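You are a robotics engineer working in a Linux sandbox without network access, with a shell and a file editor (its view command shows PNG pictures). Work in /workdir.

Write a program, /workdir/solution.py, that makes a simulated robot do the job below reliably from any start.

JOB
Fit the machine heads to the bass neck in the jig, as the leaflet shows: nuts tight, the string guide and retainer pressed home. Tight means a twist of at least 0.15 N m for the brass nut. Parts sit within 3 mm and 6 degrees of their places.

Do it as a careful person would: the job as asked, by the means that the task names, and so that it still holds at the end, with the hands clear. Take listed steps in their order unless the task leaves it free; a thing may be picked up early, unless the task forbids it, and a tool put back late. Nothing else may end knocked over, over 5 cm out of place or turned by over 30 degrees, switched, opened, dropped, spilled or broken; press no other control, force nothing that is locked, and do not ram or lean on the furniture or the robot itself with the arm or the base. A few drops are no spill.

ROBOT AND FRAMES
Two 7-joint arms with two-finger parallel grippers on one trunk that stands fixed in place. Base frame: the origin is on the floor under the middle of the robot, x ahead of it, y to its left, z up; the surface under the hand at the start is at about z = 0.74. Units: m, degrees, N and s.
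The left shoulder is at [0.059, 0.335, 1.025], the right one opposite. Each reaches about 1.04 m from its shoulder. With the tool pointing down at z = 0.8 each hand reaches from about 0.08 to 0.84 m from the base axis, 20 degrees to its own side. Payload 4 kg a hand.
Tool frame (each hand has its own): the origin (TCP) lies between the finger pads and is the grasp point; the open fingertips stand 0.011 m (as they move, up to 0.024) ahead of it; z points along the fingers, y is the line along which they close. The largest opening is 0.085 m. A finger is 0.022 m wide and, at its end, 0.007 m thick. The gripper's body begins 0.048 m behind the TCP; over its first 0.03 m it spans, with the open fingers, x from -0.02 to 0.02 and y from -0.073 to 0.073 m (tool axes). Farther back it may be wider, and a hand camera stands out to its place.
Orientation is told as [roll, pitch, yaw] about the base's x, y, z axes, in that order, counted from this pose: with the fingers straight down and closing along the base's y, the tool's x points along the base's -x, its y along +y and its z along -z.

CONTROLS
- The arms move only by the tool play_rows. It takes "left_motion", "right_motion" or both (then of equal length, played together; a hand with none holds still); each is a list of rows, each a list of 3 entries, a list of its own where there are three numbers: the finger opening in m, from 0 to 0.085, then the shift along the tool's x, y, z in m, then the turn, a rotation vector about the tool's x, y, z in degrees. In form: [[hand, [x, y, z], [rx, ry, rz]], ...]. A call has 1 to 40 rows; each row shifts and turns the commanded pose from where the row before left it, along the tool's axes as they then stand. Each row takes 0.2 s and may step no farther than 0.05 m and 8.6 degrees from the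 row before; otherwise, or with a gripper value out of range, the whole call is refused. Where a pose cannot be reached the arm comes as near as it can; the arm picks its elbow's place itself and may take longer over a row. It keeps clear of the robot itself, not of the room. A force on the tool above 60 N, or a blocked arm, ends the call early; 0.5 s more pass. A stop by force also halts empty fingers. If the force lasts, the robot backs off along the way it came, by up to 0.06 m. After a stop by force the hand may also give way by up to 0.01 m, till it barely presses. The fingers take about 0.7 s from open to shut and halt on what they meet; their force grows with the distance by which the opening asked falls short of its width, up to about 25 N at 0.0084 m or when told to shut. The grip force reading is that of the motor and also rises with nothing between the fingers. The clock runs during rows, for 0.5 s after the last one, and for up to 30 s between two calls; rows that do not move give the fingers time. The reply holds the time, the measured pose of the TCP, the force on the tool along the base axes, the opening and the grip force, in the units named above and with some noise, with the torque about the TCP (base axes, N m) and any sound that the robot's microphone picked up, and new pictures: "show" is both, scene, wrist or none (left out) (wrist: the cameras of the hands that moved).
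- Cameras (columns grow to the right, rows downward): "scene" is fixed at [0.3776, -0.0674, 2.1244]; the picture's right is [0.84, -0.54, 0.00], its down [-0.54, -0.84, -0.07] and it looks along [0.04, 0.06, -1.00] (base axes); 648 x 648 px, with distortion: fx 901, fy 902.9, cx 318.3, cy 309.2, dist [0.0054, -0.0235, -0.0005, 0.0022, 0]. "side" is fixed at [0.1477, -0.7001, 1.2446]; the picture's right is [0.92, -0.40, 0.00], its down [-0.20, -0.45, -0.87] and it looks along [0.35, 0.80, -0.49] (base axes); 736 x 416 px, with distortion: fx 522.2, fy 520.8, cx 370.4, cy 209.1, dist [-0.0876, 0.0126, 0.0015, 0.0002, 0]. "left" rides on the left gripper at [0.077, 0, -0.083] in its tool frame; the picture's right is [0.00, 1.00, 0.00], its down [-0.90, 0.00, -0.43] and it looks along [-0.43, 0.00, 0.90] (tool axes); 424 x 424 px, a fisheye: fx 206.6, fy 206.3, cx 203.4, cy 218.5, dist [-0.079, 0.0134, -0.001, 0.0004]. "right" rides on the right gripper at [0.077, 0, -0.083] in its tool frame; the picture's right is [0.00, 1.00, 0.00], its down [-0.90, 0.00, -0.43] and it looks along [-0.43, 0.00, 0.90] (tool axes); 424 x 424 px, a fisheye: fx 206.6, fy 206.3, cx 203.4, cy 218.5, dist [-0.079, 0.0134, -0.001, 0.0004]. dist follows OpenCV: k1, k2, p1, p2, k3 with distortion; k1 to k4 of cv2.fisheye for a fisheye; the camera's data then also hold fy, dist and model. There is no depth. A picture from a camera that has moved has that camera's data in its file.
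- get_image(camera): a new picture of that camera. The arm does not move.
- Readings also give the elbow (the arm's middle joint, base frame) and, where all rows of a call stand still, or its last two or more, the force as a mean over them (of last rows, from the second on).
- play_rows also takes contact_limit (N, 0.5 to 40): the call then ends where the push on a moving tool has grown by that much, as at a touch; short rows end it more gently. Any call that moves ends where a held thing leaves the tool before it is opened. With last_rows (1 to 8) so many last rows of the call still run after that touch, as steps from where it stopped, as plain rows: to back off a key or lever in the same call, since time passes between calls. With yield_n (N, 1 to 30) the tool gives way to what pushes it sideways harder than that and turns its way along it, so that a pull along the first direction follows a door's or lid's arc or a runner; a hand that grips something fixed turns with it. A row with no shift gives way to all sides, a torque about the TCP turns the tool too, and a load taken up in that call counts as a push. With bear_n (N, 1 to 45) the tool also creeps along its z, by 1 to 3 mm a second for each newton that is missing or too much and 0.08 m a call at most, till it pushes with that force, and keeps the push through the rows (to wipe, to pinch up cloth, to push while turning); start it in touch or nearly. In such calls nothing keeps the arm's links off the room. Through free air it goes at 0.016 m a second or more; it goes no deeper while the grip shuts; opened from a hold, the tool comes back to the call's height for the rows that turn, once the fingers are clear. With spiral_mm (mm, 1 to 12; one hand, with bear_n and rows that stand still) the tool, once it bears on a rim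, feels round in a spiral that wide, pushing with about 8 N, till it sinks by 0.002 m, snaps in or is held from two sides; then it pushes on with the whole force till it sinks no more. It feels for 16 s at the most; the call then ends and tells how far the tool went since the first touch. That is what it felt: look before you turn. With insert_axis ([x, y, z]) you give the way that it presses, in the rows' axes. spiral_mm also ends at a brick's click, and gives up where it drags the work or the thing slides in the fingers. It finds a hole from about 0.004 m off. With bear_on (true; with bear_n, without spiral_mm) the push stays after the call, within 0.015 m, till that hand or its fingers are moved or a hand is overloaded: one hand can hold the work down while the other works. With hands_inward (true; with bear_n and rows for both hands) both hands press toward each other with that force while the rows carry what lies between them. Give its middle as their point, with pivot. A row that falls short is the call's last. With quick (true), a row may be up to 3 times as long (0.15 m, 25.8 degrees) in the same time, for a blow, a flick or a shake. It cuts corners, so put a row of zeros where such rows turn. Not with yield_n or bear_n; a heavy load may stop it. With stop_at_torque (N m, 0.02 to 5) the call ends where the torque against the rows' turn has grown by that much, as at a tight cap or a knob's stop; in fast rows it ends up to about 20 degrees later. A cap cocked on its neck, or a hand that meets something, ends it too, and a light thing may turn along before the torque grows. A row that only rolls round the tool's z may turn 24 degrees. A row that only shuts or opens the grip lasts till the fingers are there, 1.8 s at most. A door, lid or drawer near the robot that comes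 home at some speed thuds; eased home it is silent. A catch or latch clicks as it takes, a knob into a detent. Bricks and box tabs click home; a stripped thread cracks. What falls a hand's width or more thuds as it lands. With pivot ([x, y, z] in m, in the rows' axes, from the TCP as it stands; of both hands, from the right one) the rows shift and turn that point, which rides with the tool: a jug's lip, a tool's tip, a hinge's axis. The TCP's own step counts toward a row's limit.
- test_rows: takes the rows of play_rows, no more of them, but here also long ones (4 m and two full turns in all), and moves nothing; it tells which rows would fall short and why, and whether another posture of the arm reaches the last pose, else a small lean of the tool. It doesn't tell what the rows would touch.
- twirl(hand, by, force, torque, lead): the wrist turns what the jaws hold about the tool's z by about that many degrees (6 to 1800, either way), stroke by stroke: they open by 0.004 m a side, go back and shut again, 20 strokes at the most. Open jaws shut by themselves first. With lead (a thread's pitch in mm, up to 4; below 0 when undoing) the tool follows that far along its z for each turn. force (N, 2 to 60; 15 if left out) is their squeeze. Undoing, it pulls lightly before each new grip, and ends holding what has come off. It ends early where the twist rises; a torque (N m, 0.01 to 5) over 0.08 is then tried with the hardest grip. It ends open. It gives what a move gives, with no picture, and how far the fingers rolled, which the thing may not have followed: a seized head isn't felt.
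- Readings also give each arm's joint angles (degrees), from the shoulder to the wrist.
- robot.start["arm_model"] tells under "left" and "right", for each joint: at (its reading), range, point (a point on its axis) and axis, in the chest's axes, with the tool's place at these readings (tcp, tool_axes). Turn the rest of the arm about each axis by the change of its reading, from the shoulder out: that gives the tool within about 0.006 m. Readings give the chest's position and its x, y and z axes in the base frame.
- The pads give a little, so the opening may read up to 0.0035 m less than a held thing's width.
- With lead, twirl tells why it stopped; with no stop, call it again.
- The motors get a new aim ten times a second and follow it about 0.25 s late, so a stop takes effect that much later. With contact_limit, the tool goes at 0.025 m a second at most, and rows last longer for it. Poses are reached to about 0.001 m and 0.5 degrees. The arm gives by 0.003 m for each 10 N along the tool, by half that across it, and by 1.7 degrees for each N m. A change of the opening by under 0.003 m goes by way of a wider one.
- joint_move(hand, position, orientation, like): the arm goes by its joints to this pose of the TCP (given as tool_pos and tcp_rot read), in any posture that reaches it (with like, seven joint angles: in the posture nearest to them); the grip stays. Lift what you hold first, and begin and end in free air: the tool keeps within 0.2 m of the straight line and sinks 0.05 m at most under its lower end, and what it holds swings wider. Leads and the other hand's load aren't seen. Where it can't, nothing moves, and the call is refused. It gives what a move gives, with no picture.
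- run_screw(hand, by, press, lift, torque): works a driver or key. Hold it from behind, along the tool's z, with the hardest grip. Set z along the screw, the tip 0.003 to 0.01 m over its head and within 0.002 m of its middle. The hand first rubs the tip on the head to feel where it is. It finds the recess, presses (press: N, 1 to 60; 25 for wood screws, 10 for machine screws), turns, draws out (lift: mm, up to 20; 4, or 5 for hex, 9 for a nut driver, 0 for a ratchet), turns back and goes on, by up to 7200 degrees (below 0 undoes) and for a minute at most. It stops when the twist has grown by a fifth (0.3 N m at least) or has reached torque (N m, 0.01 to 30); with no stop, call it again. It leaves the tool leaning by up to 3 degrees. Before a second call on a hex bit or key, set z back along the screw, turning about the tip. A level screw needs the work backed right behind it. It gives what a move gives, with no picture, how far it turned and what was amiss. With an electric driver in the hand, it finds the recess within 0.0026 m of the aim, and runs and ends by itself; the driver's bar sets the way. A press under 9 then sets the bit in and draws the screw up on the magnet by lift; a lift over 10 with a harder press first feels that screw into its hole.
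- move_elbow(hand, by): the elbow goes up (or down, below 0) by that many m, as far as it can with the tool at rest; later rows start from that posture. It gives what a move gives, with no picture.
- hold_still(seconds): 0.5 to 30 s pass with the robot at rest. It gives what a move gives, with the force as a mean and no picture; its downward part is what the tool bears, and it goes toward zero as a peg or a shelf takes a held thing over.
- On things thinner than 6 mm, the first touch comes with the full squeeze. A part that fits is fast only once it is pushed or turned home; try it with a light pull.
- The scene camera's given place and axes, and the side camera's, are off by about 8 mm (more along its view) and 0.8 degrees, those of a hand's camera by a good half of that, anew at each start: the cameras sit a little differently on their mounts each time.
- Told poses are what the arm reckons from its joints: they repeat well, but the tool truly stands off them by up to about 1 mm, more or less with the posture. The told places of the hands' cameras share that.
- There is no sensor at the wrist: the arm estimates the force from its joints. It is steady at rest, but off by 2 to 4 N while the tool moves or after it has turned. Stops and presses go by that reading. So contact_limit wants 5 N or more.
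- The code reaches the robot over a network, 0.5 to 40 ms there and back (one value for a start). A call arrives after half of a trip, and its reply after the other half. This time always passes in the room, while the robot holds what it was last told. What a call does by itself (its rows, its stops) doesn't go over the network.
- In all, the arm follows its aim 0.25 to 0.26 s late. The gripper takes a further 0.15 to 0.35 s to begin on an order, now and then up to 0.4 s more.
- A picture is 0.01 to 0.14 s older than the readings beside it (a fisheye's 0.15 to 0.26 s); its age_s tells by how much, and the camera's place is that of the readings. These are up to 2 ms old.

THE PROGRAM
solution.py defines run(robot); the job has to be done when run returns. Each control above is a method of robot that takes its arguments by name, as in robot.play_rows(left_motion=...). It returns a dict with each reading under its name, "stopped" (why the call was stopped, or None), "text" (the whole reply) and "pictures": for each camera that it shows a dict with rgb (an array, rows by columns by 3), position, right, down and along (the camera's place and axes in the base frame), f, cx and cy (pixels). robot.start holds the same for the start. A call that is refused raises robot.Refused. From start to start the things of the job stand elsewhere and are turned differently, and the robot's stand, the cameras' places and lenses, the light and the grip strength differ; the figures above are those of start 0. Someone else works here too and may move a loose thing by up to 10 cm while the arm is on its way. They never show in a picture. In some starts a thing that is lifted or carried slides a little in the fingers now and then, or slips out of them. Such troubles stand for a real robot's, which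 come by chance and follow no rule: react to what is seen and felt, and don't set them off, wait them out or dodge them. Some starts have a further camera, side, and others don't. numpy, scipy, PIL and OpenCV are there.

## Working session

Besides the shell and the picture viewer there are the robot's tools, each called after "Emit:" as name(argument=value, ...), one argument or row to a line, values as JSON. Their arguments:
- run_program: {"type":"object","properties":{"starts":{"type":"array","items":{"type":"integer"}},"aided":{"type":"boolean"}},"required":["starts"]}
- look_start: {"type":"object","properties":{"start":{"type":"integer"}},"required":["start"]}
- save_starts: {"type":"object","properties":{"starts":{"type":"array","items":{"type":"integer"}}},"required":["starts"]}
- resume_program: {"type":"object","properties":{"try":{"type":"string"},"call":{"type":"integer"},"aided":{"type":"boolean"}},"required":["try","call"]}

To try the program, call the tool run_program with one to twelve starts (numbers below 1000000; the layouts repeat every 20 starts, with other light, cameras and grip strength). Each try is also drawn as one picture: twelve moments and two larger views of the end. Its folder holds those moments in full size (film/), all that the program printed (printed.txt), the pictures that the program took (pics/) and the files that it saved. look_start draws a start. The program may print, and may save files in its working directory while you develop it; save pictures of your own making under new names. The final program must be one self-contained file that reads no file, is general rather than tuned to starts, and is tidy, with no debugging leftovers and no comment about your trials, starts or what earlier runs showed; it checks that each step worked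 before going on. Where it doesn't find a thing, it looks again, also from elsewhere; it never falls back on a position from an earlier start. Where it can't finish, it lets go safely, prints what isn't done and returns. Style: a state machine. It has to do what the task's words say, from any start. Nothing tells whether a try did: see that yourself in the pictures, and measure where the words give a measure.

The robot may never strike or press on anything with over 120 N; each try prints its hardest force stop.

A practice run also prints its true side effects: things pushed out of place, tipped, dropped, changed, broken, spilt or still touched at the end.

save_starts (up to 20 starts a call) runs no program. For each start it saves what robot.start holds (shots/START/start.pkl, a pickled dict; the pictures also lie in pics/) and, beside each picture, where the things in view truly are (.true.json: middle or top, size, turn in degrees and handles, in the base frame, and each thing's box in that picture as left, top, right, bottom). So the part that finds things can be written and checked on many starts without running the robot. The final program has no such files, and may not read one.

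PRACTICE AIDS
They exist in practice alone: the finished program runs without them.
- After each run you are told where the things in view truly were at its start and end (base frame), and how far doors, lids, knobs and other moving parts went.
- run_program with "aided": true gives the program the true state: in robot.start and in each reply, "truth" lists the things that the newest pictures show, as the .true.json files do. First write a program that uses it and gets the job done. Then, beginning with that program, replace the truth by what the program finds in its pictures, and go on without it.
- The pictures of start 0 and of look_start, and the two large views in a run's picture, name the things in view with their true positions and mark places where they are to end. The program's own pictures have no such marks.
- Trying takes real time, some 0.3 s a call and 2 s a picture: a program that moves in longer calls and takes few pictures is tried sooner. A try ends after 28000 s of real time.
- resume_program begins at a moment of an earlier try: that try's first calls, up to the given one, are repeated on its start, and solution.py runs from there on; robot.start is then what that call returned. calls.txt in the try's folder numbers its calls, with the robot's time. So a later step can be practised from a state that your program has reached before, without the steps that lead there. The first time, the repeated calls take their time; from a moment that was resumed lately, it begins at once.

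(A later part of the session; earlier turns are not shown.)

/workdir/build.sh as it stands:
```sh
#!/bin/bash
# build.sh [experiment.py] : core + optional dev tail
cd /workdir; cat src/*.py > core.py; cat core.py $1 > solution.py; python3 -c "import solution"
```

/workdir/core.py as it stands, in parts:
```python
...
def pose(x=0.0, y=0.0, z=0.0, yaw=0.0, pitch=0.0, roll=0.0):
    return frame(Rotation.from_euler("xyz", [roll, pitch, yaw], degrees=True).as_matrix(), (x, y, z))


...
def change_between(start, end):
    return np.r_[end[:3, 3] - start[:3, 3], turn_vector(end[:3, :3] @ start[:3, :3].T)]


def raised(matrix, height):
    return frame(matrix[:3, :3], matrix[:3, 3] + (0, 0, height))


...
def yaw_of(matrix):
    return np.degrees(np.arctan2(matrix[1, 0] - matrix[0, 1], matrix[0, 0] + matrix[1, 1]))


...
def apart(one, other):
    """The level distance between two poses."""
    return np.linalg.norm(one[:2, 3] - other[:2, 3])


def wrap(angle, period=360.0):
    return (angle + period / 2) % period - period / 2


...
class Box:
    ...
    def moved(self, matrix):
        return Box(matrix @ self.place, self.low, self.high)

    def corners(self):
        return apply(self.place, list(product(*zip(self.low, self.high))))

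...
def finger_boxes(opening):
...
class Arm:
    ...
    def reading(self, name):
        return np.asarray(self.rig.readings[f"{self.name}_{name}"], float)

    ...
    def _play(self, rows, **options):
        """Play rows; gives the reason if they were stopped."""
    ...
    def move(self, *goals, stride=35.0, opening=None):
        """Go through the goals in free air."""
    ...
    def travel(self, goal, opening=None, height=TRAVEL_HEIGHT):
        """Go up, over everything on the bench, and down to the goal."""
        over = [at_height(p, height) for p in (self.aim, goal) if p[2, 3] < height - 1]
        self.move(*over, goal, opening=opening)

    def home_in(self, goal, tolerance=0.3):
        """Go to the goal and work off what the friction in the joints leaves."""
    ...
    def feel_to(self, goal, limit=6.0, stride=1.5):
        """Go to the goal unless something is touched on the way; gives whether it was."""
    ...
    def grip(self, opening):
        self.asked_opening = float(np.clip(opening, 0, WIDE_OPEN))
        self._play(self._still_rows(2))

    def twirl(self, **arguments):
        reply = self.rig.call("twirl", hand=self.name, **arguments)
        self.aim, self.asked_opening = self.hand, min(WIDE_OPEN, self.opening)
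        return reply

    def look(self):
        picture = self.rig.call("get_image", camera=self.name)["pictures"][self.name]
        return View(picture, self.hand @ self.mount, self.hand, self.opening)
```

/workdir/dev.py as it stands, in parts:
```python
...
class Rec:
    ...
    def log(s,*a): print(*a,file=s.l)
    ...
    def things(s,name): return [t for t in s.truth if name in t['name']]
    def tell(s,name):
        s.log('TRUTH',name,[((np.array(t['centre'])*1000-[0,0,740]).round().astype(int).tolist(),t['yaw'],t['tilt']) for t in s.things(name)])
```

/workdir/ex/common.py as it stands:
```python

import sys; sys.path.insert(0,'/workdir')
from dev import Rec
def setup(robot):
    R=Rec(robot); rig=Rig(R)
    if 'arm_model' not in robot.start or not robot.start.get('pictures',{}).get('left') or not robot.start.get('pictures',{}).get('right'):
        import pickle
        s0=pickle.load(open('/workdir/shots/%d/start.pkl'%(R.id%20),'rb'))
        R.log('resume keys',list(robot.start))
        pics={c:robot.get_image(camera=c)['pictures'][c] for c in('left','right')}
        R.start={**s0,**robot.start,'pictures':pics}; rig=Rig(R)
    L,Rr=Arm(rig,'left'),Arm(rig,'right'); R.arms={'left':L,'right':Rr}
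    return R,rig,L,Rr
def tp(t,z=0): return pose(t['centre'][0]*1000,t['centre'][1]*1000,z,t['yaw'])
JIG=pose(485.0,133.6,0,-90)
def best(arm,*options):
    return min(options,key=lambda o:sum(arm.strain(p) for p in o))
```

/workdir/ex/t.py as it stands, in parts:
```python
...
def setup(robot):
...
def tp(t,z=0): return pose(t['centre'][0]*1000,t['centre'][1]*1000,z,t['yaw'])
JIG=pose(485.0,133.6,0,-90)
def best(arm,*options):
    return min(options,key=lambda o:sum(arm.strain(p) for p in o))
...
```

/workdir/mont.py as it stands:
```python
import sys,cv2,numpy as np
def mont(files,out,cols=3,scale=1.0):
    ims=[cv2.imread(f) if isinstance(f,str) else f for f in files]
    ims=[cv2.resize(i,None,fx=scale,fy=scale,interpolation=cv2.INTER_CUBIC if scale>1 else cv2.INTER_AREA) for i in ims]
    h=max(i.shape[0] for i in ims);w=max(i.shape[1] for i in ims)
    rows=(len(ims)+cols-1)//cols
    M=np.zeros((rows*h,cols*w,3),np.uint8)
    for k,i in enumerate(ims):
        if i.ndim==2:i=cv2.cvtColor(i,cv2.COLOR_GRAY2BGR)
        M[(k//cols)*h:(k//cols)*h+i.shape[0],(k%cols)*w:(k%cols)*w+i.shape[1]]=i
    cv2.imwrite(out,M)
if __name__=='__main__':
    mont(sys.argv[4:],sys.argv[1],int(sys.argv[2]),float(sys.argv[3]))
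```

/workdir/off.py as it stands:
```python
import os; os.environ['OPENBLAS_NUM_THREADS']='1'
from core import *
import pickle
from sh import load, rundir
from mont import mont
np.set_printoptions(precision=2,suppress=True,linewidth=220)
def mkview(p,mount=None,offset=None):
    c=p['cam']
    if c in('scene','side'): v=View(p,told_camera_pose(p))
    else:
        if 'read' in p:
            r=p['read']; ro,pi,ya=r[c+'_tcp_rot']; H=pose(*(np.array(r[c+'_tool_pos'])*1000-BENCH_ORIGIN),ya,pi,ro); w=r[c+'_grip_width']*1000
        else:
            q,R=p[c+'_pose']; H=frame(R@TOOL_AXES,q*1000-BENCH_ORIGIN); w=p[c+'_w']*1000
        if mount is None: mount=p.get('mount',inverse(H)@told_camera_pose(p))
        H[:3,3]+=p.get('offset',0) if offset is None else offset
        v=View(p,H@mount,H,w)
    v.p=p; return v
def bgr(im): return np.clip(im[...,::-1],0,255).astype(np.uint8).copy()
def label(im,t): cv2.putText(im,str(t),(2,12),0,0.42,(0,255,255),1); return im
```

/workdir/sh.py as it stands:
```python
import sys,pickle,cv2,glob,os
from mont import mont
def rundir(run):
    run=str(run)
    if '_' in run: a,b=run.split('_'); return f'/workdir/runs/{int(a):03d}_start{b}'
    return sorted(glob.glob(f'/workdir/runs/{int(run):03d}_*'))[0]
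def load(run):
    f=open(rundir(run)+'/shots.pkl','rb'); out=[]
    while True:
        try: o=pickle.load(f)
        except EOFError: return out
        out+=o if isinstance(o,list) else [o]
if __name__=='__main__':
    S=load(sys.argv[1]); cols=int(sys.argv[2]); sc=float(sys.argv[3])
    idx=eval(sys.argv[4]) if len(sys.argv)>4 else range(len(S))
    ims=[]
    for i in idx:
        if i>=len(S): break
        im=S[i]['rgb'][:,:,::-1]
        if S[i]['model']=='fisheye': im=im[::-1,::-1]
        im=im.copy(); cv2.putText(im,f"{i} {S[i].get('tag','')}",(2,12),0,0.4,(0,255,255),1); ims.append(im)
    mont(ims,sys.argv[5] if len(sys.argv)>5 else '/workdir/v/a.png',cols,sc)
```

View /workdir/v/a.png

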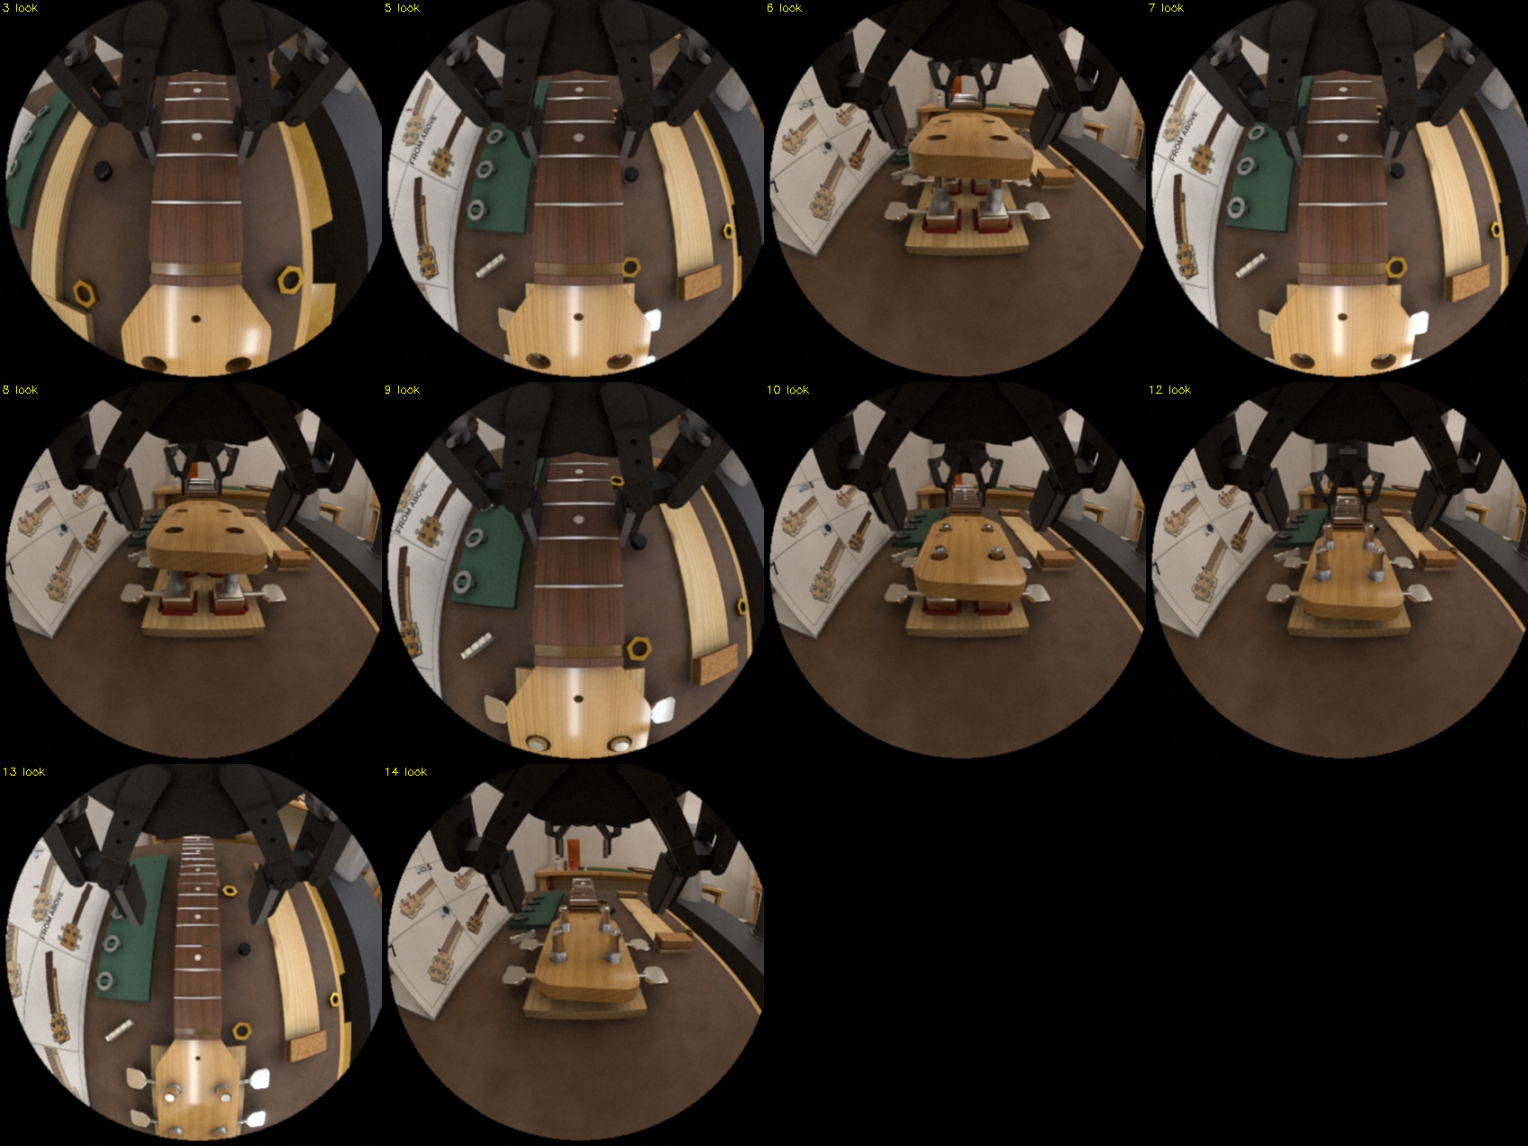

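```bash
cd /workdir; tail -2 runs/006_start20/calls.txt; cat > ex/e7.py <<'E'
def run(robot):
    R,rig,L,Rr=setup(robot)
    L.travel(JIG@pose(-130,0,90,0,-55),opening=85); L.look()
    posts=[JIG@pose(a,b,44) for a,b in((32,-24),(-32,-24),(-32,24),(32,24))]
    A=Rr
    for k,p in enumerate(posts):
        a=pose(606,-20-54*k,15.5+24,0); b=pose(p[0,3],p[1,3],44+24,0 if k%2 else 30)
        A.travel(raised(a,60),opening=36); A.look()
        A.move(raised(a,10)); A.home_in(a); A.look(); A.grip(15); A.look()
        A.move(raised(a,20)); A.look(); R.tell('washer')
        A.travel(raised(b,45),height=115); A.look(); A.home_in(raised(b,30)); A.look(); L.look(); R.tell('washer')
        R.log('touch',A.feel_to(raised(b,-2),stride=2.5),change_between(b,A.hand)); A.look(); L.look()
        A.grip(34); A.move(raised(b,50)); A.look(); R.tell('washer')
    nuts=[(433,37,-41),(277,15,16),(482,-306,-165),(434,-176,-39)]
    for k,(p,n) in enumerate(zip(posts[:2],nuts)):
        a,=best(A,*[(pose(n[0],n[1],1.5+24.1,n[2]+y),) for y in sorted(range(-180,180,60),key=lambda y:abs(wrap(n[2]+y+20)))])
        b=pose(p[0,3],p[1,3],46+25.6,-30)
        A.travel(raised(a,60),opening=34); A.look()
        A.move(raised(a,10)); A.home_in(a); A.look(); A.grip(11); A.look()
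        A.move(raised(a,20)); A.look(); R.tell('nut')
        A.travel(raised(b,45),height=120); A.look(); A.home_in(raised(b,29)); A.look(); L.look(); R.tell('nut')
        R.log('touch',A.feel_to(raised(b,-2),stride=2.5),change_between(b,A.hand)); A.look(); L.look(); R.tell('nut')
        for i in range(6):
            r=A.twirl(by=360,force=15,torque=0.25,lead=2); A.look(); L.look(); R.tell('nut')
            if r['stopped']: break
        A.move(raised(A.aim,50)); A.look(); R.tell('nut')
E
cat ex/common.py ex/e7.py > ex/t.py; ./build.sh ex/t.py
```

```text
149 186.7 s get_image
150 186.7 s get_image
```

Emit:
resume_program(
  try="006_start20",
  call=150,
  aided=true,
)

```text
start 20: the program crashed; ended at 283 s after 104 calls; force stops 0; side effects: hs neck is still touched; picture: runs/007_start20/film.png
truly, at the start (base frame, m): machine head middle [0.595, 0.132, 0.77], turned -21.0 degrees; machine head middle [0.408, 0.398, 0.77], turned -63.0 degrees; machine head middle [0.328, 0.317, 0.77], turned -69.0 degrees; machine head middle [0.572, 0.299, 0.77], turned 4.0 degrees; bass neck middle [0.348, -0.079, 0.774], turned -88.0 degrees; washer middle [0.606, -0.02, 0.758], turned -90.0 degrees; washer middle [0.606, -0.074, 0.758], turned -90.0 degrees; washer middle [0.606, -0.128, 0.758], turned -90.0 degrees; washer middle [0.606, -0.182, 0.758], turned -90.0 degrees; brass nut middle [0.433, 0.037, 0.744], turned -41.0 degrees; brass nut middle [0.277, 0.015, 0.744], turned 16.0 degrees; brass nut middle [0.482, -0.306, 0.744], turned -165.0 degrees; brass nut middle [0.434, -0.176, 0.744], turned -39.0 degrees; white string guide middle [0.584, 0.043, 0.745], turned 131.0 degrees; black string retainer middle [0.426,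 -0.067, 0.75], turned 38.0 degrees; cork neck cradle middle [0.348, -0.078, 0.751], turned -88.0 degrees
truly, at the end (base frame, m): machine head middle [0.531, 0.101, 0.782], turned 90.0 degrees; machine head middle [0.439, 0.166, 0.782], turned -90.0 degrees; machine head middle [0.439, 0.102, 0.782], turned -90.0 degrees; machine head middle [0.531, 0.165, 0.782], turned 90.0 degrees; bass neck middle [0.486, -0.045, 0.78], turned -90.0 degrees; washer middle [0.462, 0.102, 0.784], turned -59.0 degrees; washer middle [0.462, 0.166, 0.784], turned -90.0 degrees; washer middle [0.51, 0.166, 0.784], turned -60.0 degrees; washer middle [0.51, 0.102, 0.784], turned -90.0 degrees; brass nut middle [0.433, 0.037, 0.744], turned -41.0 degrees; brass nut middle [0.277, 0.015, 0.744], turned 16.0 degrees; brass nut middle [0.482, -0.306, 0.744], turned -165.0 degrees; brass nut middle [0.434, -0.176, 0.744], turned -39.0 degrees; white string guide middle [0.584, 0.043, 0.745], turned 131.0 degrees; black string retainer middle [0.426, -0.067, 0.75], turned 38.0 degrees; cork neck cradle middle [0.348, -0.078, 0.751], turned -88.0 degrees
Traceback (most recent call last):
  File "solution.py", line 432, in run
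    A.move(raised(a,10)); A.home_in(a); A.look(); A.grip(11); A.look()
                          ~~~~~~~~~^^^
  File "solution.py", line 361, in home_in
    self.move(goal, stride=12)
    ~~~~~~~~~^^^^^^^^^^^^^^^^^
  File "solution.py", line 351, in move
    raise Setback(f"the {self.name} hand fell short of its goal ({stopped or 'out of reach'})")
<run_path>.Setback: the right hand fell short of its goal (out of reach)
```

```bash
cd /workdir; grep -v PIC runs/007_start20/log.txt | grep -vE "home_in|TRUTH" | tail -17| cut -c1-230; tail -1 runs/007_start20/log.txt; grep ^touch runs/007_start20/log.txt; python3 sh.py 7_20 4 0.9 "[0,1,2,3,4,5,6,7,8,9,10,41]"
```

```text
  #61 244s r move [2] p[605.9, -128.4, 59.4] r[0.1, 0.0, 0.0] F[0.4, 1.6, -1.5] M[-0.23, 0.19, -0.09] w24.8/20.9 q[8, 54, -25, 74, 24, 57, 144]
  #63 247s r travel/move [15] p[509.1, 165.7, 113.1] r[0.0, 0.0, 30.0] F[0.4, -0.2, -1.7] M[-0.04, -0.06, 0.03] w24.8/21.1 q[38, 63, -31, 43, 28, 79, 151]
  #72 256s r feel_to [('right_motion', 15), ('contact_limit', 6.0)] p[508.8, 166.0, 67.0] r[0.0, 0.0, 30.0] F[0.0, -1.0, 5.3] M[0.22, 0.13, 0.01] w24.8/20.8 q[38, 66, -31, 46, 29, 74, 150]
touch False [-0.2  0.4 -1.   0.   0.   0. ]
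  #75 257s r grip [2] p[508.8, 166.2, 66.2] r[0.0, 0.0, 30.0] F[0.0, -0.3, 3.5] M[0.24, 0.09, 0.08] w34.0/0.0 q[38, 66, -31, 46, 29, 74, 150]
  #76 258s r move [3] p[508.6, 165.8, 117.5] r[0.0, 0.0, 30.1] F[-1.1, -1.6, 0.2] M[0.35, -0.1, -0.13] w34.0/0.1 q[38, 63, -31, 43, 28, 80, 151]
  #78 262s r travel/move [17] p[605.7, -181.7, 99.4] r[0.0, 0.0, 0.2] F[-0.1, 0.2, 2.8] M[0.16, 0.12, -0.05] w36.0/0.0 q[1, 49, -27, 76, 23, 60, 149]
  #80 263s r move [3] p[605.8, -181.8, 48.9] r[0.0, 0.0, -0.2] F[-1.5, 0.2, 2.1] M[0.22, -0.17, -0.19] w36.0/0.0 q[2, 53, -24, 78, 24, 54, 148]
  #83 265s r grip [2] p[605.9, -182.2, 39.8] r[0.0, 0.0, -0.2] F[-0.9, -1.0, 2.9] M[0.31, 0.01, -0.17] w24.8/20.6 q[2, 53, -24, 79, 24, 53, 148]
  #85 266s r move [2] p[605.6, -182.5, 59.1] r[0.0, 0.1, -0.2] F[-0.3, -0.5, 0.6] M[0.31, 0.13, -0.13] w24.8/20.7 q[2, 52, -24, 78, 24, 55, 148]
  #87 270s r travel/move [15] p[508.3, 101.4, 113.3] r[0.0, 0.1, 0.2] F[0.5, 0.9, 2.4] M[0.11, 0.27, -0.12] w24.8/20.9 q[33, 55, -26, 60, 22, 70, 124]
  #93 276s r feel_to [('right_motion', 15), ('contact_limit', 6.0)] p[508.5, 101.8, 66.9] r[0.0, 0.0, 0.2] F[0.2, -2.2, 2.7] M[0.23, 0.07, 0.0] w24.8/20.7 q[34, 58, -23, 62, 22, 64, 124]
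touch False [-0.5  0.2 -1.1  0.   0.   0.2]
  #96 277s r grip [2] p[508.4, 101.3, 66.2] r[0.0, 0.0, 0.2] F[0.8, -2.2, 2.2] M[0.18, 0.05, -0.04] w34.0/0.0 q[34, 58, -23, 62, 22, 64, 124]
  #97 278s r move [3] p[508.7, 101.4, 117.6] r[0.0, 0.0, 0.2] F[-0.7, -0.5, -0.6] M[0.04, -0.02, 0.02] w34.0/0.1 q[34, 54, -24, 59, 21, 70, 124]
  #99 281s r travel/move [12] p[432.4, 37.0, 84.8] r[-0.1, -0.1, -41.1] F[-0.1, -0.7, 1.8] M[0.01, 0.22, -0.19] w34.0/0.1 q[35, 44, -16, 87, 14, 51, 83]
  #101 282s r move [3] p[432.8, 36.8, 35.0] r[0.0, -0.1, -41.1] F[-1.5, -1.8, 1.5] M[0.16, 0.16, -0.24] w34.0/0.1 q[36, 48, -15, 89, 16, 45, 82]
  #102 283s r home_in/move [2] p[433.4, 37.5, 34.6] r[1.0, -0.1, -41.1] F[-5.7, -7.1, 17.3] M[0.51, -0.02, -0.19] w33.3/0.1 q[36, 48, -15, 90, 16, 43, 82]
touch False [ 0.    0.   -0.9   0.46 -0.2   0.  ]
touch False [ 0.2 -0.1 -1.1  0.1  0.1 -0. ]
touch False [-0.2  0.4 -1.   0.   0.   0. ]
touch False [-0.5  0.2 -1.1  0.   0.   0.2]
```

View /workdir/v/a.png

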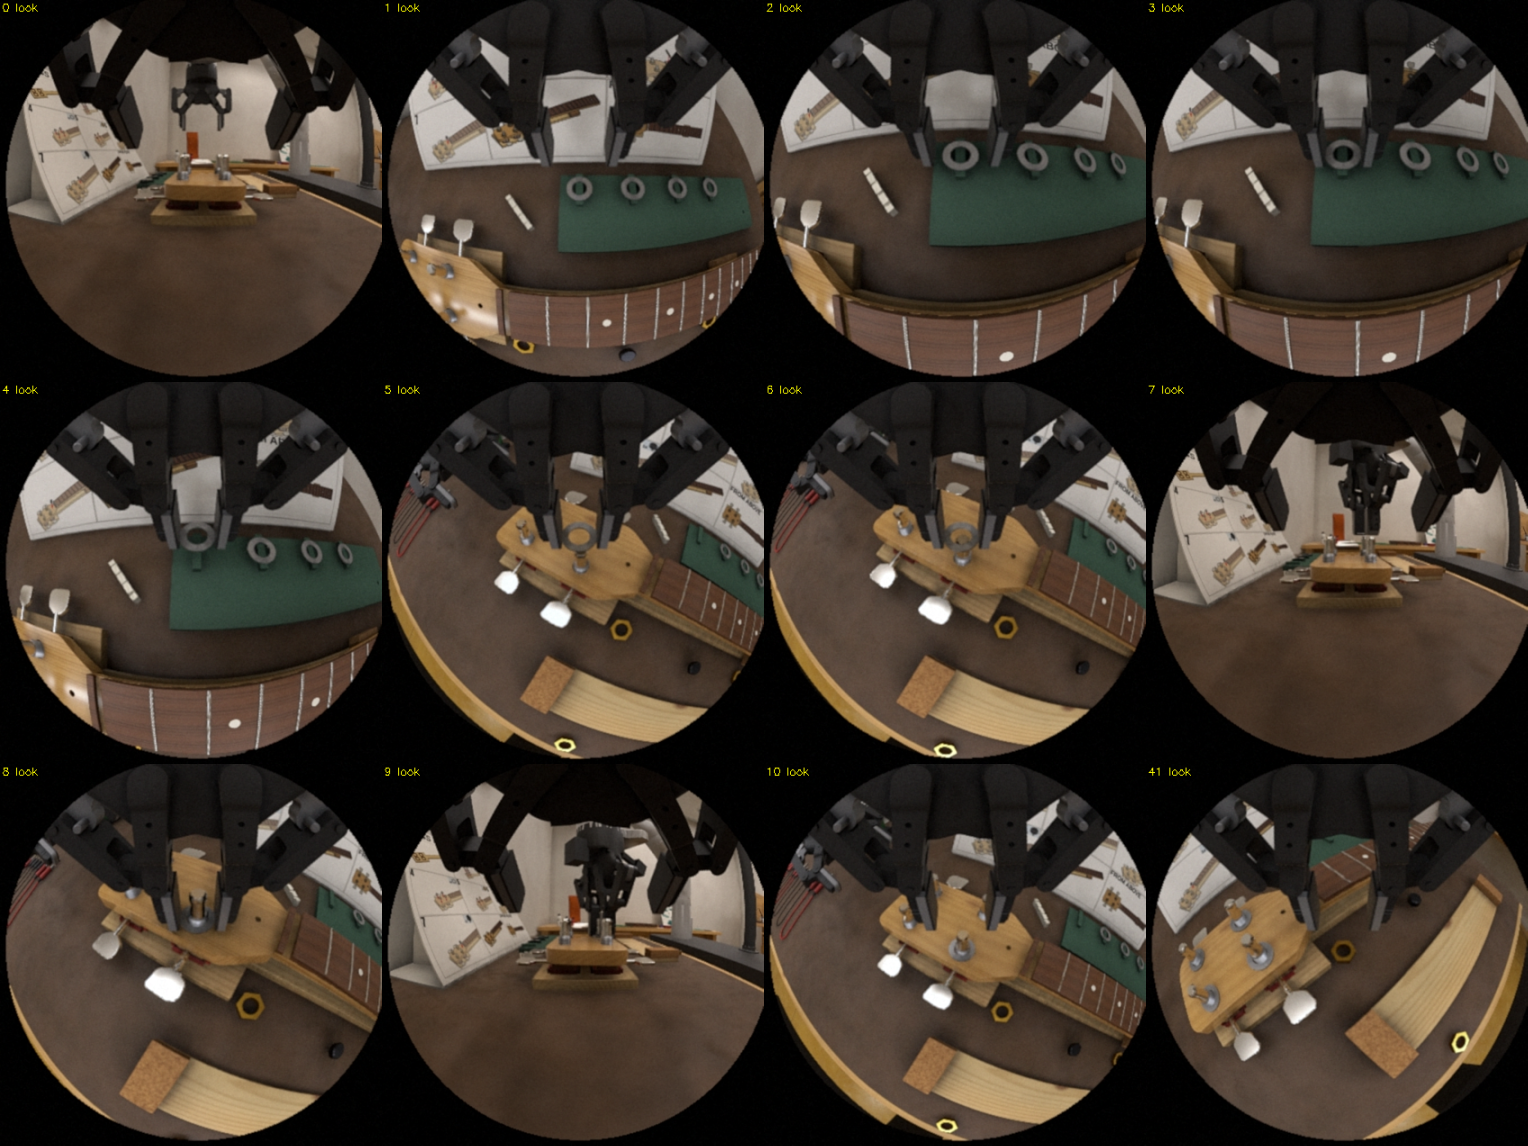

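```bash
cd /workdir; tail -7 runs/007_start20/calls.txt; cat > ex/e8.py <<'E'
def run(robot):
    R,rig,L,Rr=setup(robot)
    J=pose(485.5,133.8,0,-90)
    posts=[J@pose(a,b,43) for a,b in((32,-24),(-32,-24),(-32,24),(32,24))]
    A=Rr
    nuts=[(433,37,19),(277,15,16),(482,-306,-45),(434,-176,21)]
    for k,(p,n) in enumerate(zip(posts[:3],nuts)):
        a=pose(n[0],n[1],1.5+24.1,n[2])
        b=pose(p[0,3],p[1,3],45+25.6,-30)
        A.travel(raised(a,60),opening=34); A.look()
        A.move(raised(a,10)); A.home_in(a); A.look(); A.grip(11); A.look()
        A.move(raised(a,20)); A.look(); R.tell('nut')
        A.travel(raised(b,45),height=120); A.look(); A.home_in(raised(b,29)); A.look(); L.look(); R.tell('nut')
        R.log('touch',A.feel_to(raised(b,-2),stride=2.5),change_between(b,A.hand)); A.look(); L.look(); R.tell('nut')
        for i in range(6):
            r=A.twirl(by=[360,720,1800][k],force=15,torque=0.25,lead=2); A.look(); L.look(); R.tell('nut')
            if r['stopped']: break
        A.move(raised(A.aim,50)); A.look(); R.tell('nut')
E
cat ex/common.py ex/e8.py > ex/t.py; ./build.sh ex/t.py
```

```text
248 276.9 s play_rows
249 278.0 s play_rows
250 278.0 s get_image
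251 280.9 s play_rows
252 280.9 s get_image
253 282.1 s play_rows
254 283.0 s play_rows
```

Emit:
resume_program(
  try="007_start20",
  call=249,
  aided=true,
)

```text
start 20: the program crashed; ended at 282 s after 6 calls; force stops 0; side effects: none; picture: runs/008_start20/film.png
truly, at the start (base frame, m): machine head middle [0.595, 0.132, 0.77], turned -21.0 degrees; machine head middle [0.408, 0.398, 0.77], turned -63.0 degrees; machine head middle [0.328, 0.317, 0.77], turned -69.0 degrees; machine head middle [0.572, 0.299, 0.77], turned 4.0 degrees; bass neck middle [0.348, -0.079, 0.774], turned -88.0 degrees; washer middle [0.606, -0.02, 0.758], turned -90.0 degrees; washer middle [0.606, -0.074, 0.758], turned -90.0 degrees; washer middle [0.606, -0.128, 0.758], turned -90.0 degrees; washer middle [0.606, -0.182, 0.758], turned -90.0 degrees; brass nut middle [0.433, 0.037, 0.744], turned -41.0 degrees; brass nut middle [0.277, 0.015, 0.744], turned 16.0 degrees; brass nut middle [0.482, -0.306, 0.744], turned -165.0 degrees; brass nut middle [0.434, -0.176, 0.744], turned -39.0 degrees; white string guide middle [0.584, 0.043, 0.745], turned 131.0 degrees; black string retainer middle [0.426, -0.067, 0.75], turned 38.0 degrees; cork neck cradle middle [0.348, -0.078, 0.751], turned -88.0 degrees
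truly, at the end (base frame, m): machine head middle [0.531, 0.101, 0.782], turned 90.0 degrees; machine head middle [0.439, 0.166, 0.782], turned -90.0 degrees; machine head middle [0.439, 0.101, 0.782], turned -90.0 degrees; machine head middle [0.531, 0.165, 0.782], turned 90.0 degrees; bass neck middle [0.486, -0.045, 0.78], turned -90.0 degrees; washer middle [0.461, 0.102, 0.784], turned -59.0 degrees; washer middle [0.461, 0.165, 0.784], turned -90.0 degrees; washer middle [0.509, 0.166, 0.784], turned -60.0 degrees; washer middle [0.508, 0.102, 0.784], turned -90.0 degrees; brass nut middle [0.433, 0.037, 0.744], turned -41.0 degrees; brass nut middle [0.277, 0.015, 0.744], turned 16.0 degrees; brass nut middle [0.482, -0.306, 0.744], turned -165.0 degrees; brass nut middle [0.434, -0.176, 0.744], turned -39.0 degrees; white string guide middle [0.584, 0.043, 0.745], turned 131.0 degrees; black string retainer middle [0.426, -0.067, 0.75], turned 38.0 degrees; cork neck cradle middle [0.348, -0.078, 0.751], turned -88.0 degrees
Traceback (most recent call last):
  File "solution.py", line 424, in run
    A.move(raised(a,10)); A.home_in(a); A.look(); A.grip(11); A.look()
                          ~~~~~~~~~^^^
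  File "solution.py", line 361, in home_in
    self.move(goal, stride=12)
    ~~~~~~~~~^^^^^^^^^^^^^^^^^
  File "solution.py", line 351, in move
    raise Setback(f"the {self.name} hand fell short of its goal ({stopped or 'out of reach'})")
<run_path>.Setback: the right hand fell short of its goal (out of reach)
```

```bash
cd /workdir; cat runs/008_start20/log.txt | tail -5| cut -c1-230; python3 - <<'E'
from off import *
H=pose(433,37,34.6,-41)
for b in finger_boxes(34)[:3]: print(b.moved(H).corners()[:,0].max(), b.moved(H).corners()[:,2].min())
H=pose(433,37,25.6,19)
for b in finger_boxes(34): c=b.moved(H).corners(); print(c[c[:,0].argmax()],c[c[:,1].argmax()])
E
```

```text
resume keys ['stopped', 'text', 'clock', 'left_tool_pos', 'left_tcp_rot', 'left_contact_force', 'left_moment', 'left_grip_width', 'left_gripper_force', 'left_joint angles', 'left_elbow', 'right_tool_pos', 'right_tcp_rot', 'right_c
  #1 280s r travel/move [9] p[432.9, 37.4, 85.3] r[0.0, -0.2, 18.9] F[0.4, -2.1, -0.1] M[0.23, 0.01, 0.03] w34.0/0.1 q[28, 46, -29, 87, 26, 54, 134]
  #2 PIC 0 right look
  #3 282s r move [3] p[432.8, 37.0, 35.2] r[0.0, 0.0, 18.8] F[0.2, -1.7, -0.6] M[0.29, -0.06, 0.1] w34.0/0.3 q[28, 51, -27, 89, 29, 48, 132]
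  #4 282s r home_in/move [2] p[431.4, 41.1, 33.2] r[0.7, -0.4, 19.1] F[-4.4, -2.1, 12.5] M[0.64, 0.14, 0.02] w36.3/2.9 q[28, 51, -28, 89, 29, 46, 132]
457.3752515927179 11.568998758507373
461.6396352811562 29.56899875850737
468.05466671304976 49.56899875850737
[437.87  56.66   2.57] [435.42  63.75   2.57]
[437.87  56.66  20.57] [433.31  69.89  20.57]
[445.58  60.37  40.57] [441.34  72.66  40.57]
[436.14  70.87  45.57] [430.28  87.89  45.57]
[451.38  17.42   2.57] [448.94  24.51   2.57]
[453.49  11.27  20.57] [448.94  24.51  20.57]
[461.53  14.04  40.57] [457.3   26.33  40.57]
[462.19  -4.77  45.57] [456.33  12.25  45.57]
```

```bash
cd /workdir; sed -i 's/nuts=\[(433,37,19),/nuts=[/' ex/e8.py; cat ex/common.py ex/e8.py > ex/t.py; ./build.sh ex/t.py
```

```text
(no output)
```

Emit:
resume_program(
  try="007_start20",
  call=249,
  aided=true,
)

```text
start 20: the program crashed; ended at 516 s after 67 calls; force stops 0; side effects: hs neck is still touched; picture: runs/009_start20/film.png
truly, at the start (base frame, m): machine head middle [0.595, 0.132, 0.77], turned -21.0 degrees; machine head middle [0.408, 0.398, 0.77], turned -63.0 degrees; machine head middle [0.328, 0.317, 0.77], turned -69.0 degrees; machine head middle [0.572, 0.299, 0.77], turned 4.0 degrees; bass neck middle [0.348, -0.079, 0.774], turned -88.0 degrees; washer middle [0.606, -0.02, 0.758], turned -90.0 degrees; washer middle [0.606, -0.074, 0.758], turned -90.0 degrees; washer middle [0.606, -0.128, 0.758], turned -90.0 degrees; washer middle [0.606, -0.182, 0.758], turned -90.0 degrees; brass nut middle [0.433, 0.037, 0.744], turned -41.0 degrees; brass nut middle [0.277, 0.015, 0.744], turned 16.0 degrees; brass nut middle [0.482, -0.306, 0.744], turned -165.0 degrees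; brass nut middle [0.434, -0.176, 0.744], turned -39.0 degrees; white string guide middle [0.584, 0.043, 0.745], turned 131.0 degrees; black string retainer middle [0.426, -0.067, 0.75], turned 38.0 degrees; cork neck cradle middle [0.348, -0.078, 0.751], turned -88.0 degrees
truly, at the end (base frame, m): machine head middle [0.54, 0.101, 0.777], turned 90.0 degrees; machine head middle [0.439, 0.166, 0.782], turned -90.0 degrees; machine head middle [0.527, 0.088, 0.794], turned -103.0 degrees; machine head middle [0.531, 0.165, 0.782], turned 90.0 degrees; bass neck middle [0.528, -0.064, 0.782], turned -107.0 degrees; washer middle [0.549, 0.083, 0.79], turned -77.0 degrees; washer middle [0.625, 0.084, 0.742], turned 156.0 degrees; washer middle [0.629, 0.071, 0.741], turned -112.0 degrees; washer middle [0.59, 0.029, 0.741], turned -76.0 degrees; brass nut middle [0.433, 0.037, 0.744], turned -41.0 degrees; brass nut middle [0.549, 0.083, 0.795], turned -12.0 degrees; brass nut middle [0.478, -0.311, 0.744], turned -134.0 degrees; brass nut middle [0.434, -0.176, 0.744], turned -39.0 degrees; white string guide middle [0.583, 0.044, 0.745], turned 130.0 degrees; black string retainer middle [0.426, -0.067, 0.75], turned 38.0 degrees; green parts board middle [0.585, -0.14, 0.748], turned -90.0 degrees
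Traceback (most recent call last):
  File "solution.py", line 426, in run
    A.travel(raised(b,45),height=120); A.look(); A.home_in(raised(b,29)); A.look(); L.look(); R.tell('nut')
    ~~~~~~~~^^^^^^^^^^^^^^^^^^^^^^^^^
  File "solution.py", line 357, in travel
    self.move(*over, goal, opening=opening)
    ~~~~~~~~~^^^^^^^^^^^^^^^^^^^^^^^^^^^^^^
  File "solution.py", line 351, in move
    raise Setback(f"the {self.name} hand fell short of its goal ({stopped or 'out of reach'})")
<run_path>.Setback: the right hand fell short of its goal (stopped in row 4 (right hand): the held thing left the tool; the commanded pose is now the measured one)
```

```bash
cd /workdir; grep -v PIC runs/009_start20/log.txt | grep -vE "home_in" | cut -c1-420; python3 sh.py 9_20 4 0.9 "range(1,13)"
```

```text
resume keys ['stopped', 'text', 'clock', 'left_tool_pos', 'left_tcp_rot', 'left_contact_force', 'left_moment', 'left_grip_width', 'left_gripper_force', 'left_joint angles', 'left_elbow', 'right_tool_pos', 'right_tcp_rot', 'right_contact_force', 'right_moment', 'right_grip_width', 'right_gripper_force', 'right_joint angles', 'right_elbow', "right joints allow a turn about the tool's z of", 'chest position', 'chest axe
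  #1 281s r travel/move [14] p[276.5, 15.8, 85.4] r[-0.2, -0.2, 15.6] F[0.5, -2.2, -1.2] M[0.25, 0.02, 0.08] w34.0/0.0 q[38, 35, -29, 111, 26, 41, 114]
  #3 282s r move [3] p[277.2, 15.6, 34.8] r[0.0, 0.1, 15.9] F[0.7, -2.5, -0.4] M[0.31, 0.1, -0.07] w34.0/0.1 q[40, 41, -25, 113, 30, 33, 110]
  #12 290s r grip [2] p[277.2, 15.2, 25.8] r[0.1, -0.1, 16.3] F[2.5, -1.6, -1.9] M[0.13, 0.32, -0.03] w24.1/23.0 q[41, 42, -24, 113, 31, 32, 110]
  #14 291s r move [2] p[276.9, 15.2, 46.6] r[0.1, -0.1, 16.3] F[-0.5, -2.7, -2.9] M[0.36, -0.2, 0.0] w24.1/23.2 q[39, 39, -26, 113, 30, 35, 111]
TRUTH nut [([433, 37, 4], -41.0, 0), ([277, 15, 25], 16.0, 0), ([482, -306, 4], -165.0, 0), ([434, -176, 4], -39.0, 0)]
  #16 295s r travel/move [15] p[461.5, 101.8, 115.6] r[-0.1, -0.1, -29.8] F[-0.4, -1.4, -0.7] M[0.14, 0.11, -0.13] w24.1/23.2 q[38, 49, -18, 69, 15, 64, 93]
TRUTH nut [([433, 37, 4], -41.0, 0), ([462, 102, 78], -30.0, 0), ([482, -306, 4], -165.0, 0), ([434, -176, 4], -39.0, 0)]
  #27 305s r feel_to [('right_motion', 15), ('contact_limit', 6.0)] p[461.4, 101.7, 76.0] r[0.0, -0.1, -29.8] F[0.6, 0.5, -0.8] M[-0.1, 0.03, -0.02] w24.1/22.8 q[39, 52, -16, 72, 15, 59, 93] stopped in row 13 (right hand): TOUCH
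touch True [-0.1  -0.1   5.4  -0.05 -0.09  0.2 ]
TRUTH nut [([433, 37, 4], -41.0, 0), ([461, 102, 54], -30.0, 0), ([482, -306, 4], -165.0, 0), ([434, -176, 4], -39.0, 0)]
  #30 327s r twirl twirl[('by', 360), ('force', 15), ('torque', 0.25), ('lead', 2)] p[460.9, 101.2, 75.3] r[-0.4, -0.2, 149.8] F[-1.2, 0.4, -0.1] M[0.09, 0.33, -0.45] w36.0/0.0 q[56, 51, 19, 73, -17, 58, -65] fingers rolled: 360.0 strokes: 3
TRUTH nut [([433, 37, 4], -41.0, 0), ([461, 101, 53], -31.0, 0), ([482, -306, 4], -165.0, 0), ([434, -176, 4], -39.0, 0)]
  #33 360s r twirl twirl[('by', 360), ('force', 15), ('torque', 0.25), ('lead', 2)] p[460.7, 101.1, 73.7] r[-0.5, -0.2, 149.8] F[-1.6, 1.7, -0.2] M[-0.05, 0.16, -0.4] w37.3/0.0 q[54, 50, 14, 73, -13, 57, -68] fingers rolled: 360.0 strokes: 4
TRUTH nut [([433, 37, 4], -41.0, 0), ([461, 101, 52], -31.0, 0), ([482, -306, 4], -165.0, 0), ([434, -176, 4], -39.0, 0)]
  #36 393s r twirl twirl[('by', 360), ('force', 15), ('torque', 0.25), ('lead', 2)] p[461.1, 100.7, 72.9] r[-0.9, -0.2, 149.3] F[-1.1, 1.4, 0.2] M[-0.1, 0.28, -0.5] w37.3/0.0 q[53, 50, 12, 74, -11, 56, -70] fingers rolled: 360.0 strokes: 4
TRUTH nut [([433, 37, 4], -41.0, 0), ([461, 101, 51], -30.0, 0), ([482, -306, 4], -165.0, 0), ([434, -176, 4], -39.0, 0)]
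  #39 426s r twirl twirl[('by', 360), ('force', 15), ('torque', 0.25), ('lead', 2)] p[461.0, 100.7, 72.1] r[-1.2, 0.0, 148.8] F[-1.1, 0.8, -0.6] M[-0.11, 0.24, -0.44] w37.3/0.1 q[52, 50, 11, 74, -10, 56, -71] fingers rolled: 360.0 strokes: 4
TRUTH nut [([433, 37, 4], -41.0, 0), ([461, 101, 50], -29.0, 0), ([482, -306, 4], -165.0, 0), ([434, -176, 4], -39.0, 0)]
  #42 459s r twirl twirl[('by', 360), ('force', 15), ('torque', 0.25), ('lead', 2)] p[460.9, 100.7, 73.3] r[-1.6, -0.3, 148.7] F[-1.9, 1.0, 0.4] M[0.05, 0.13, -0.33] w37.3/0.1 q[52, 49, 10, 75, -10, 55, -71] fingers rolled: 360.0 strokes: 4
TRUTH nut [([433, 37, 4], -41.0, 0), ([461, 101, 49], -26.0, 0), ([482, -306, 4], -165.0, 0), ([434, -176, 4], -39.0, 0)]
  #45 492s r twirl twirl[('by', 360), ('force', 15), ('torque', 0.25), ('lead', 2)] p[460.1, 100.7, 72.3] r[-2.4, -0.1, 148.5] F[-0.3, 2.0, 0.9] M[-0.21, 0.4, -0.41] w36.3/0.0 q[52, 49, 10, 76, -10, 53, -71] fingers rolled: 360.0 strokes: 4
TRUTH nut [([433, 37, 4], -41.0, 0), ([461, 101, 49], -1.0, 0), ([482, -306, 4], -165.0, 0), ([434, -176, 4], -39.0, 0)]
  #48 494s r move [3] p[460.0, 100.1, 122.3] r[-2.5, -0.1, 148.5] F[-0.8, 0.9, 1.0] M[-0.01, 0.37, -0.38] w36.3/0.1 q[52, 45, 10, 74, -9, 60, -72]
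TRUTH nut [([433, 37, 4], -41.0, 0), ([461, 101, 49], -1.0, 0), ([482, -306, 4], -165.0, 0), ([434, -176, 4], -39.0, 0)]
  #50 500s r travel/move [27] p[481.0, -306.4, 85.3] r[-0.2, 0.2, -45.0] F[-0.3, -0.1, -0.6] M[0.0, 0.0, 0.0] w34.3/0.0 q[-18, 37, -31, 108, 27, 43, 107]
  #52 501s r move [3] p[481.8, -304.9, 38.2] r[0.0, 0.2, -45.0] F[-0.1, 2.8, 7.4] M[0.1, 0.15, -0.05] w41.9/1.8 q[-16, 42, -28, 110, 31, 36, 103]
  #61 513s r grip [2] p[481.8, -305.8, 25.2] r[0.1, -0.4, -44.6] F[0.7, 1.2, 3.7] M[-0.05, 0.04, -0.14] w65.3/2.7 q[-14, 43, -26, 111, 33, 34, 102]
  #63 514s r move [2] p[481.1, -307.0, 46.2] r[-0.2, 0.0, -44.9] F[0.3, -1.0, 2.7] M[-0.11, 0.09, -0.04] w36.0/4.8 q[-16, 41, -28, 110, 31, 37, 104]
TRUTH nut [([433, 37, 4], -41.0, 0), ([546, 81, 56], -16.0, 11), ([478, -311, 4], -134.0, 0), ([434, -176, 4], -39.0, 0)]
  #65 516s r travel/move [23] p[481.1, -306.0, 78.0] r[-0.1, -0.1, -44.9] F[-0.3, -0.6, 0.8] M[-0.06, 0.08, -0.16] w22.8/12.6 q[-18, 38, -31, 108, 28, 42, 106] stopped in row 4 (right hand): the held thing left the tool; the commanded pose is now the measured one
```

```bash
cd /workdir; grep -n twirl runs/009_start20/calls.txt; cat > ex/e10.py <<'E'
def roll(A,deg,step=24,**o):
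    n=int(np.ceil(abs(deg)/step))
    return A._play([[A.asked_opening/1000,[0,0,o.get('lead',0)*deg/n/360/1000],[0,0,deg/n]] for _ in range(n)],**{k:v for k,v in o.items() if k!='lead'})
def run(robot):
    R,rig,L,Rr=setup(robot); A=Rr
    def nut(): t=min(R.things('nut'),key=lambda t:apart(tp(t),A.hand)); R.log('NUT',t['centre'],t['foot_top_z'],t['yaw'],t['tilt']); return t
    A.look(); t=nut()
    A.grip(33); A.move(pose(461.4,101.7,75.5,t['yaw']+30+60))
    z=75.5
    for i in range(9):
        A.grip(11); roll(A,12,6,lead=1)
        s=roll(A,288,24 if i<5 else 12,lead=1,stop_at_torque=0.15); A.look(); nut()
        if s and i>=4: break
        z-=300/360; A.aim=A.hand; A.grip(33)
        w=180-A.reading('joint angles')[6]
        roll(A,-(w-10)//60*60 if s else -300); A.aim=A.hand; A.move(pose(461.4,101.7,z,yaw_of(A.hand)))
    for i in range(14):
        roll(A,5,2.5); A.look(); nut()
    A.grip(33); A.look(); nut(); L.look()
E
cat ex/common.py ex/e10.py > ex/t.py; ./build.sh ex/t.py
```

```text
281:281 327.2 s twirl
284:284 360.0 s twirl
287:287 392.9 s twirl
290:290 426.2 s twirl
293:293 459.0 s twirl
296:296 492.4 s twirl
```

Emit:
resume_program(
  try="009_start20",
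  call=280,
  aided=true,
)

```text
start 20: the program ran to its end; ended at 445 s after 96 calls; force stops 0; side effects: none; picture: runs/010_start20/film.png
truly, at the start (base frame, m): machine head middle [0.595, 0.132, 0.77], turned -21.0 degrees; machine head middle [0.408, 0.398, 0.77], turned -63.0 degrees; machine head middle [0.328, 0.317, 0.77], turned -69.0 degrees; machine head middle [0.572, 0.299, 0.77], turned 4.0 degrees; bass neck middle [0.348, -0.079, 0.774], turned -88.0 degrees; washer middle [0.606, -0.02, 0.758], turned -90.0 degrees; washer middle [0.606, -0.074, 0.758], turned -90.0 degrees; washer middle [0.606, -0.128, 0.758], turned -90.0 degrees; washer middle [0.606, -0.182, 0.758], turned -90.0 degrees; brass nut middle [0.433, 0.037, 0.744], turned -41.0 degrees; brass nut middle [0.277, 0.015, 0.744], turned 16.0 degrees; brass nut middle [0.482, -0.306, 0.744], turned -165.0 degrees; brass nut middle [0.434, -0.176, 0.744], turned -39.0 degrees; white string guide middle [0.584, 0.043, 0.745], turned 131.0 degrees; black string retainer middle [0.426, -0.067, 0.75], turned 38.0 degrees; cork neck cradle middle [0.348, -0.078, 0.751], turned -88.0 degrees
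truly, at the end (base frame, m): machine head middle [0.531, 0.101, 0.782], turned 90.0 degrees; machine head middle [0.439, 0.166, 0.782], turned -90.0 degrees; machine head middle [0.439, 0.102, 0.782], turned -92.0 degrees; machine head middle [0.531, 0.165, 0.782], turned 90.0 degrees; bass neck middle [0.485, -0.045, 0.78], turned -90.0 degrees; washer middle [0.461, 0.102, 0.784], turned -63.0 degrees; washer middle [0.462, 0.166, 0.784], turned -90.0 degrees; washer middle [0.509, 0.166, 0.784], turned -60.0 degrees; washer middle [0.509, 0.101, 0.784], turned -90.0 degrees; brass nut middle [0.433, 0.037, 0.744], turned -41.0 degrees; brass nut middle [0.461, 0.101, 0.788], turned -86.0 degrees; brass nut middle [0.482, -0.306, 0.744], turned -165.0 degrees; brass nut middle [0.434, -0.176, 0.744], turned -39.0 degrees; white string guide middle [0.584, 0.043, 0.745], turned 131.0 degrees; black string retainer middle [0.426, -0.067, 0.75], turned 38.0 degrees; red patch plug middle [0.46, 0.462, 0.747], turned -90.0 degrees
```

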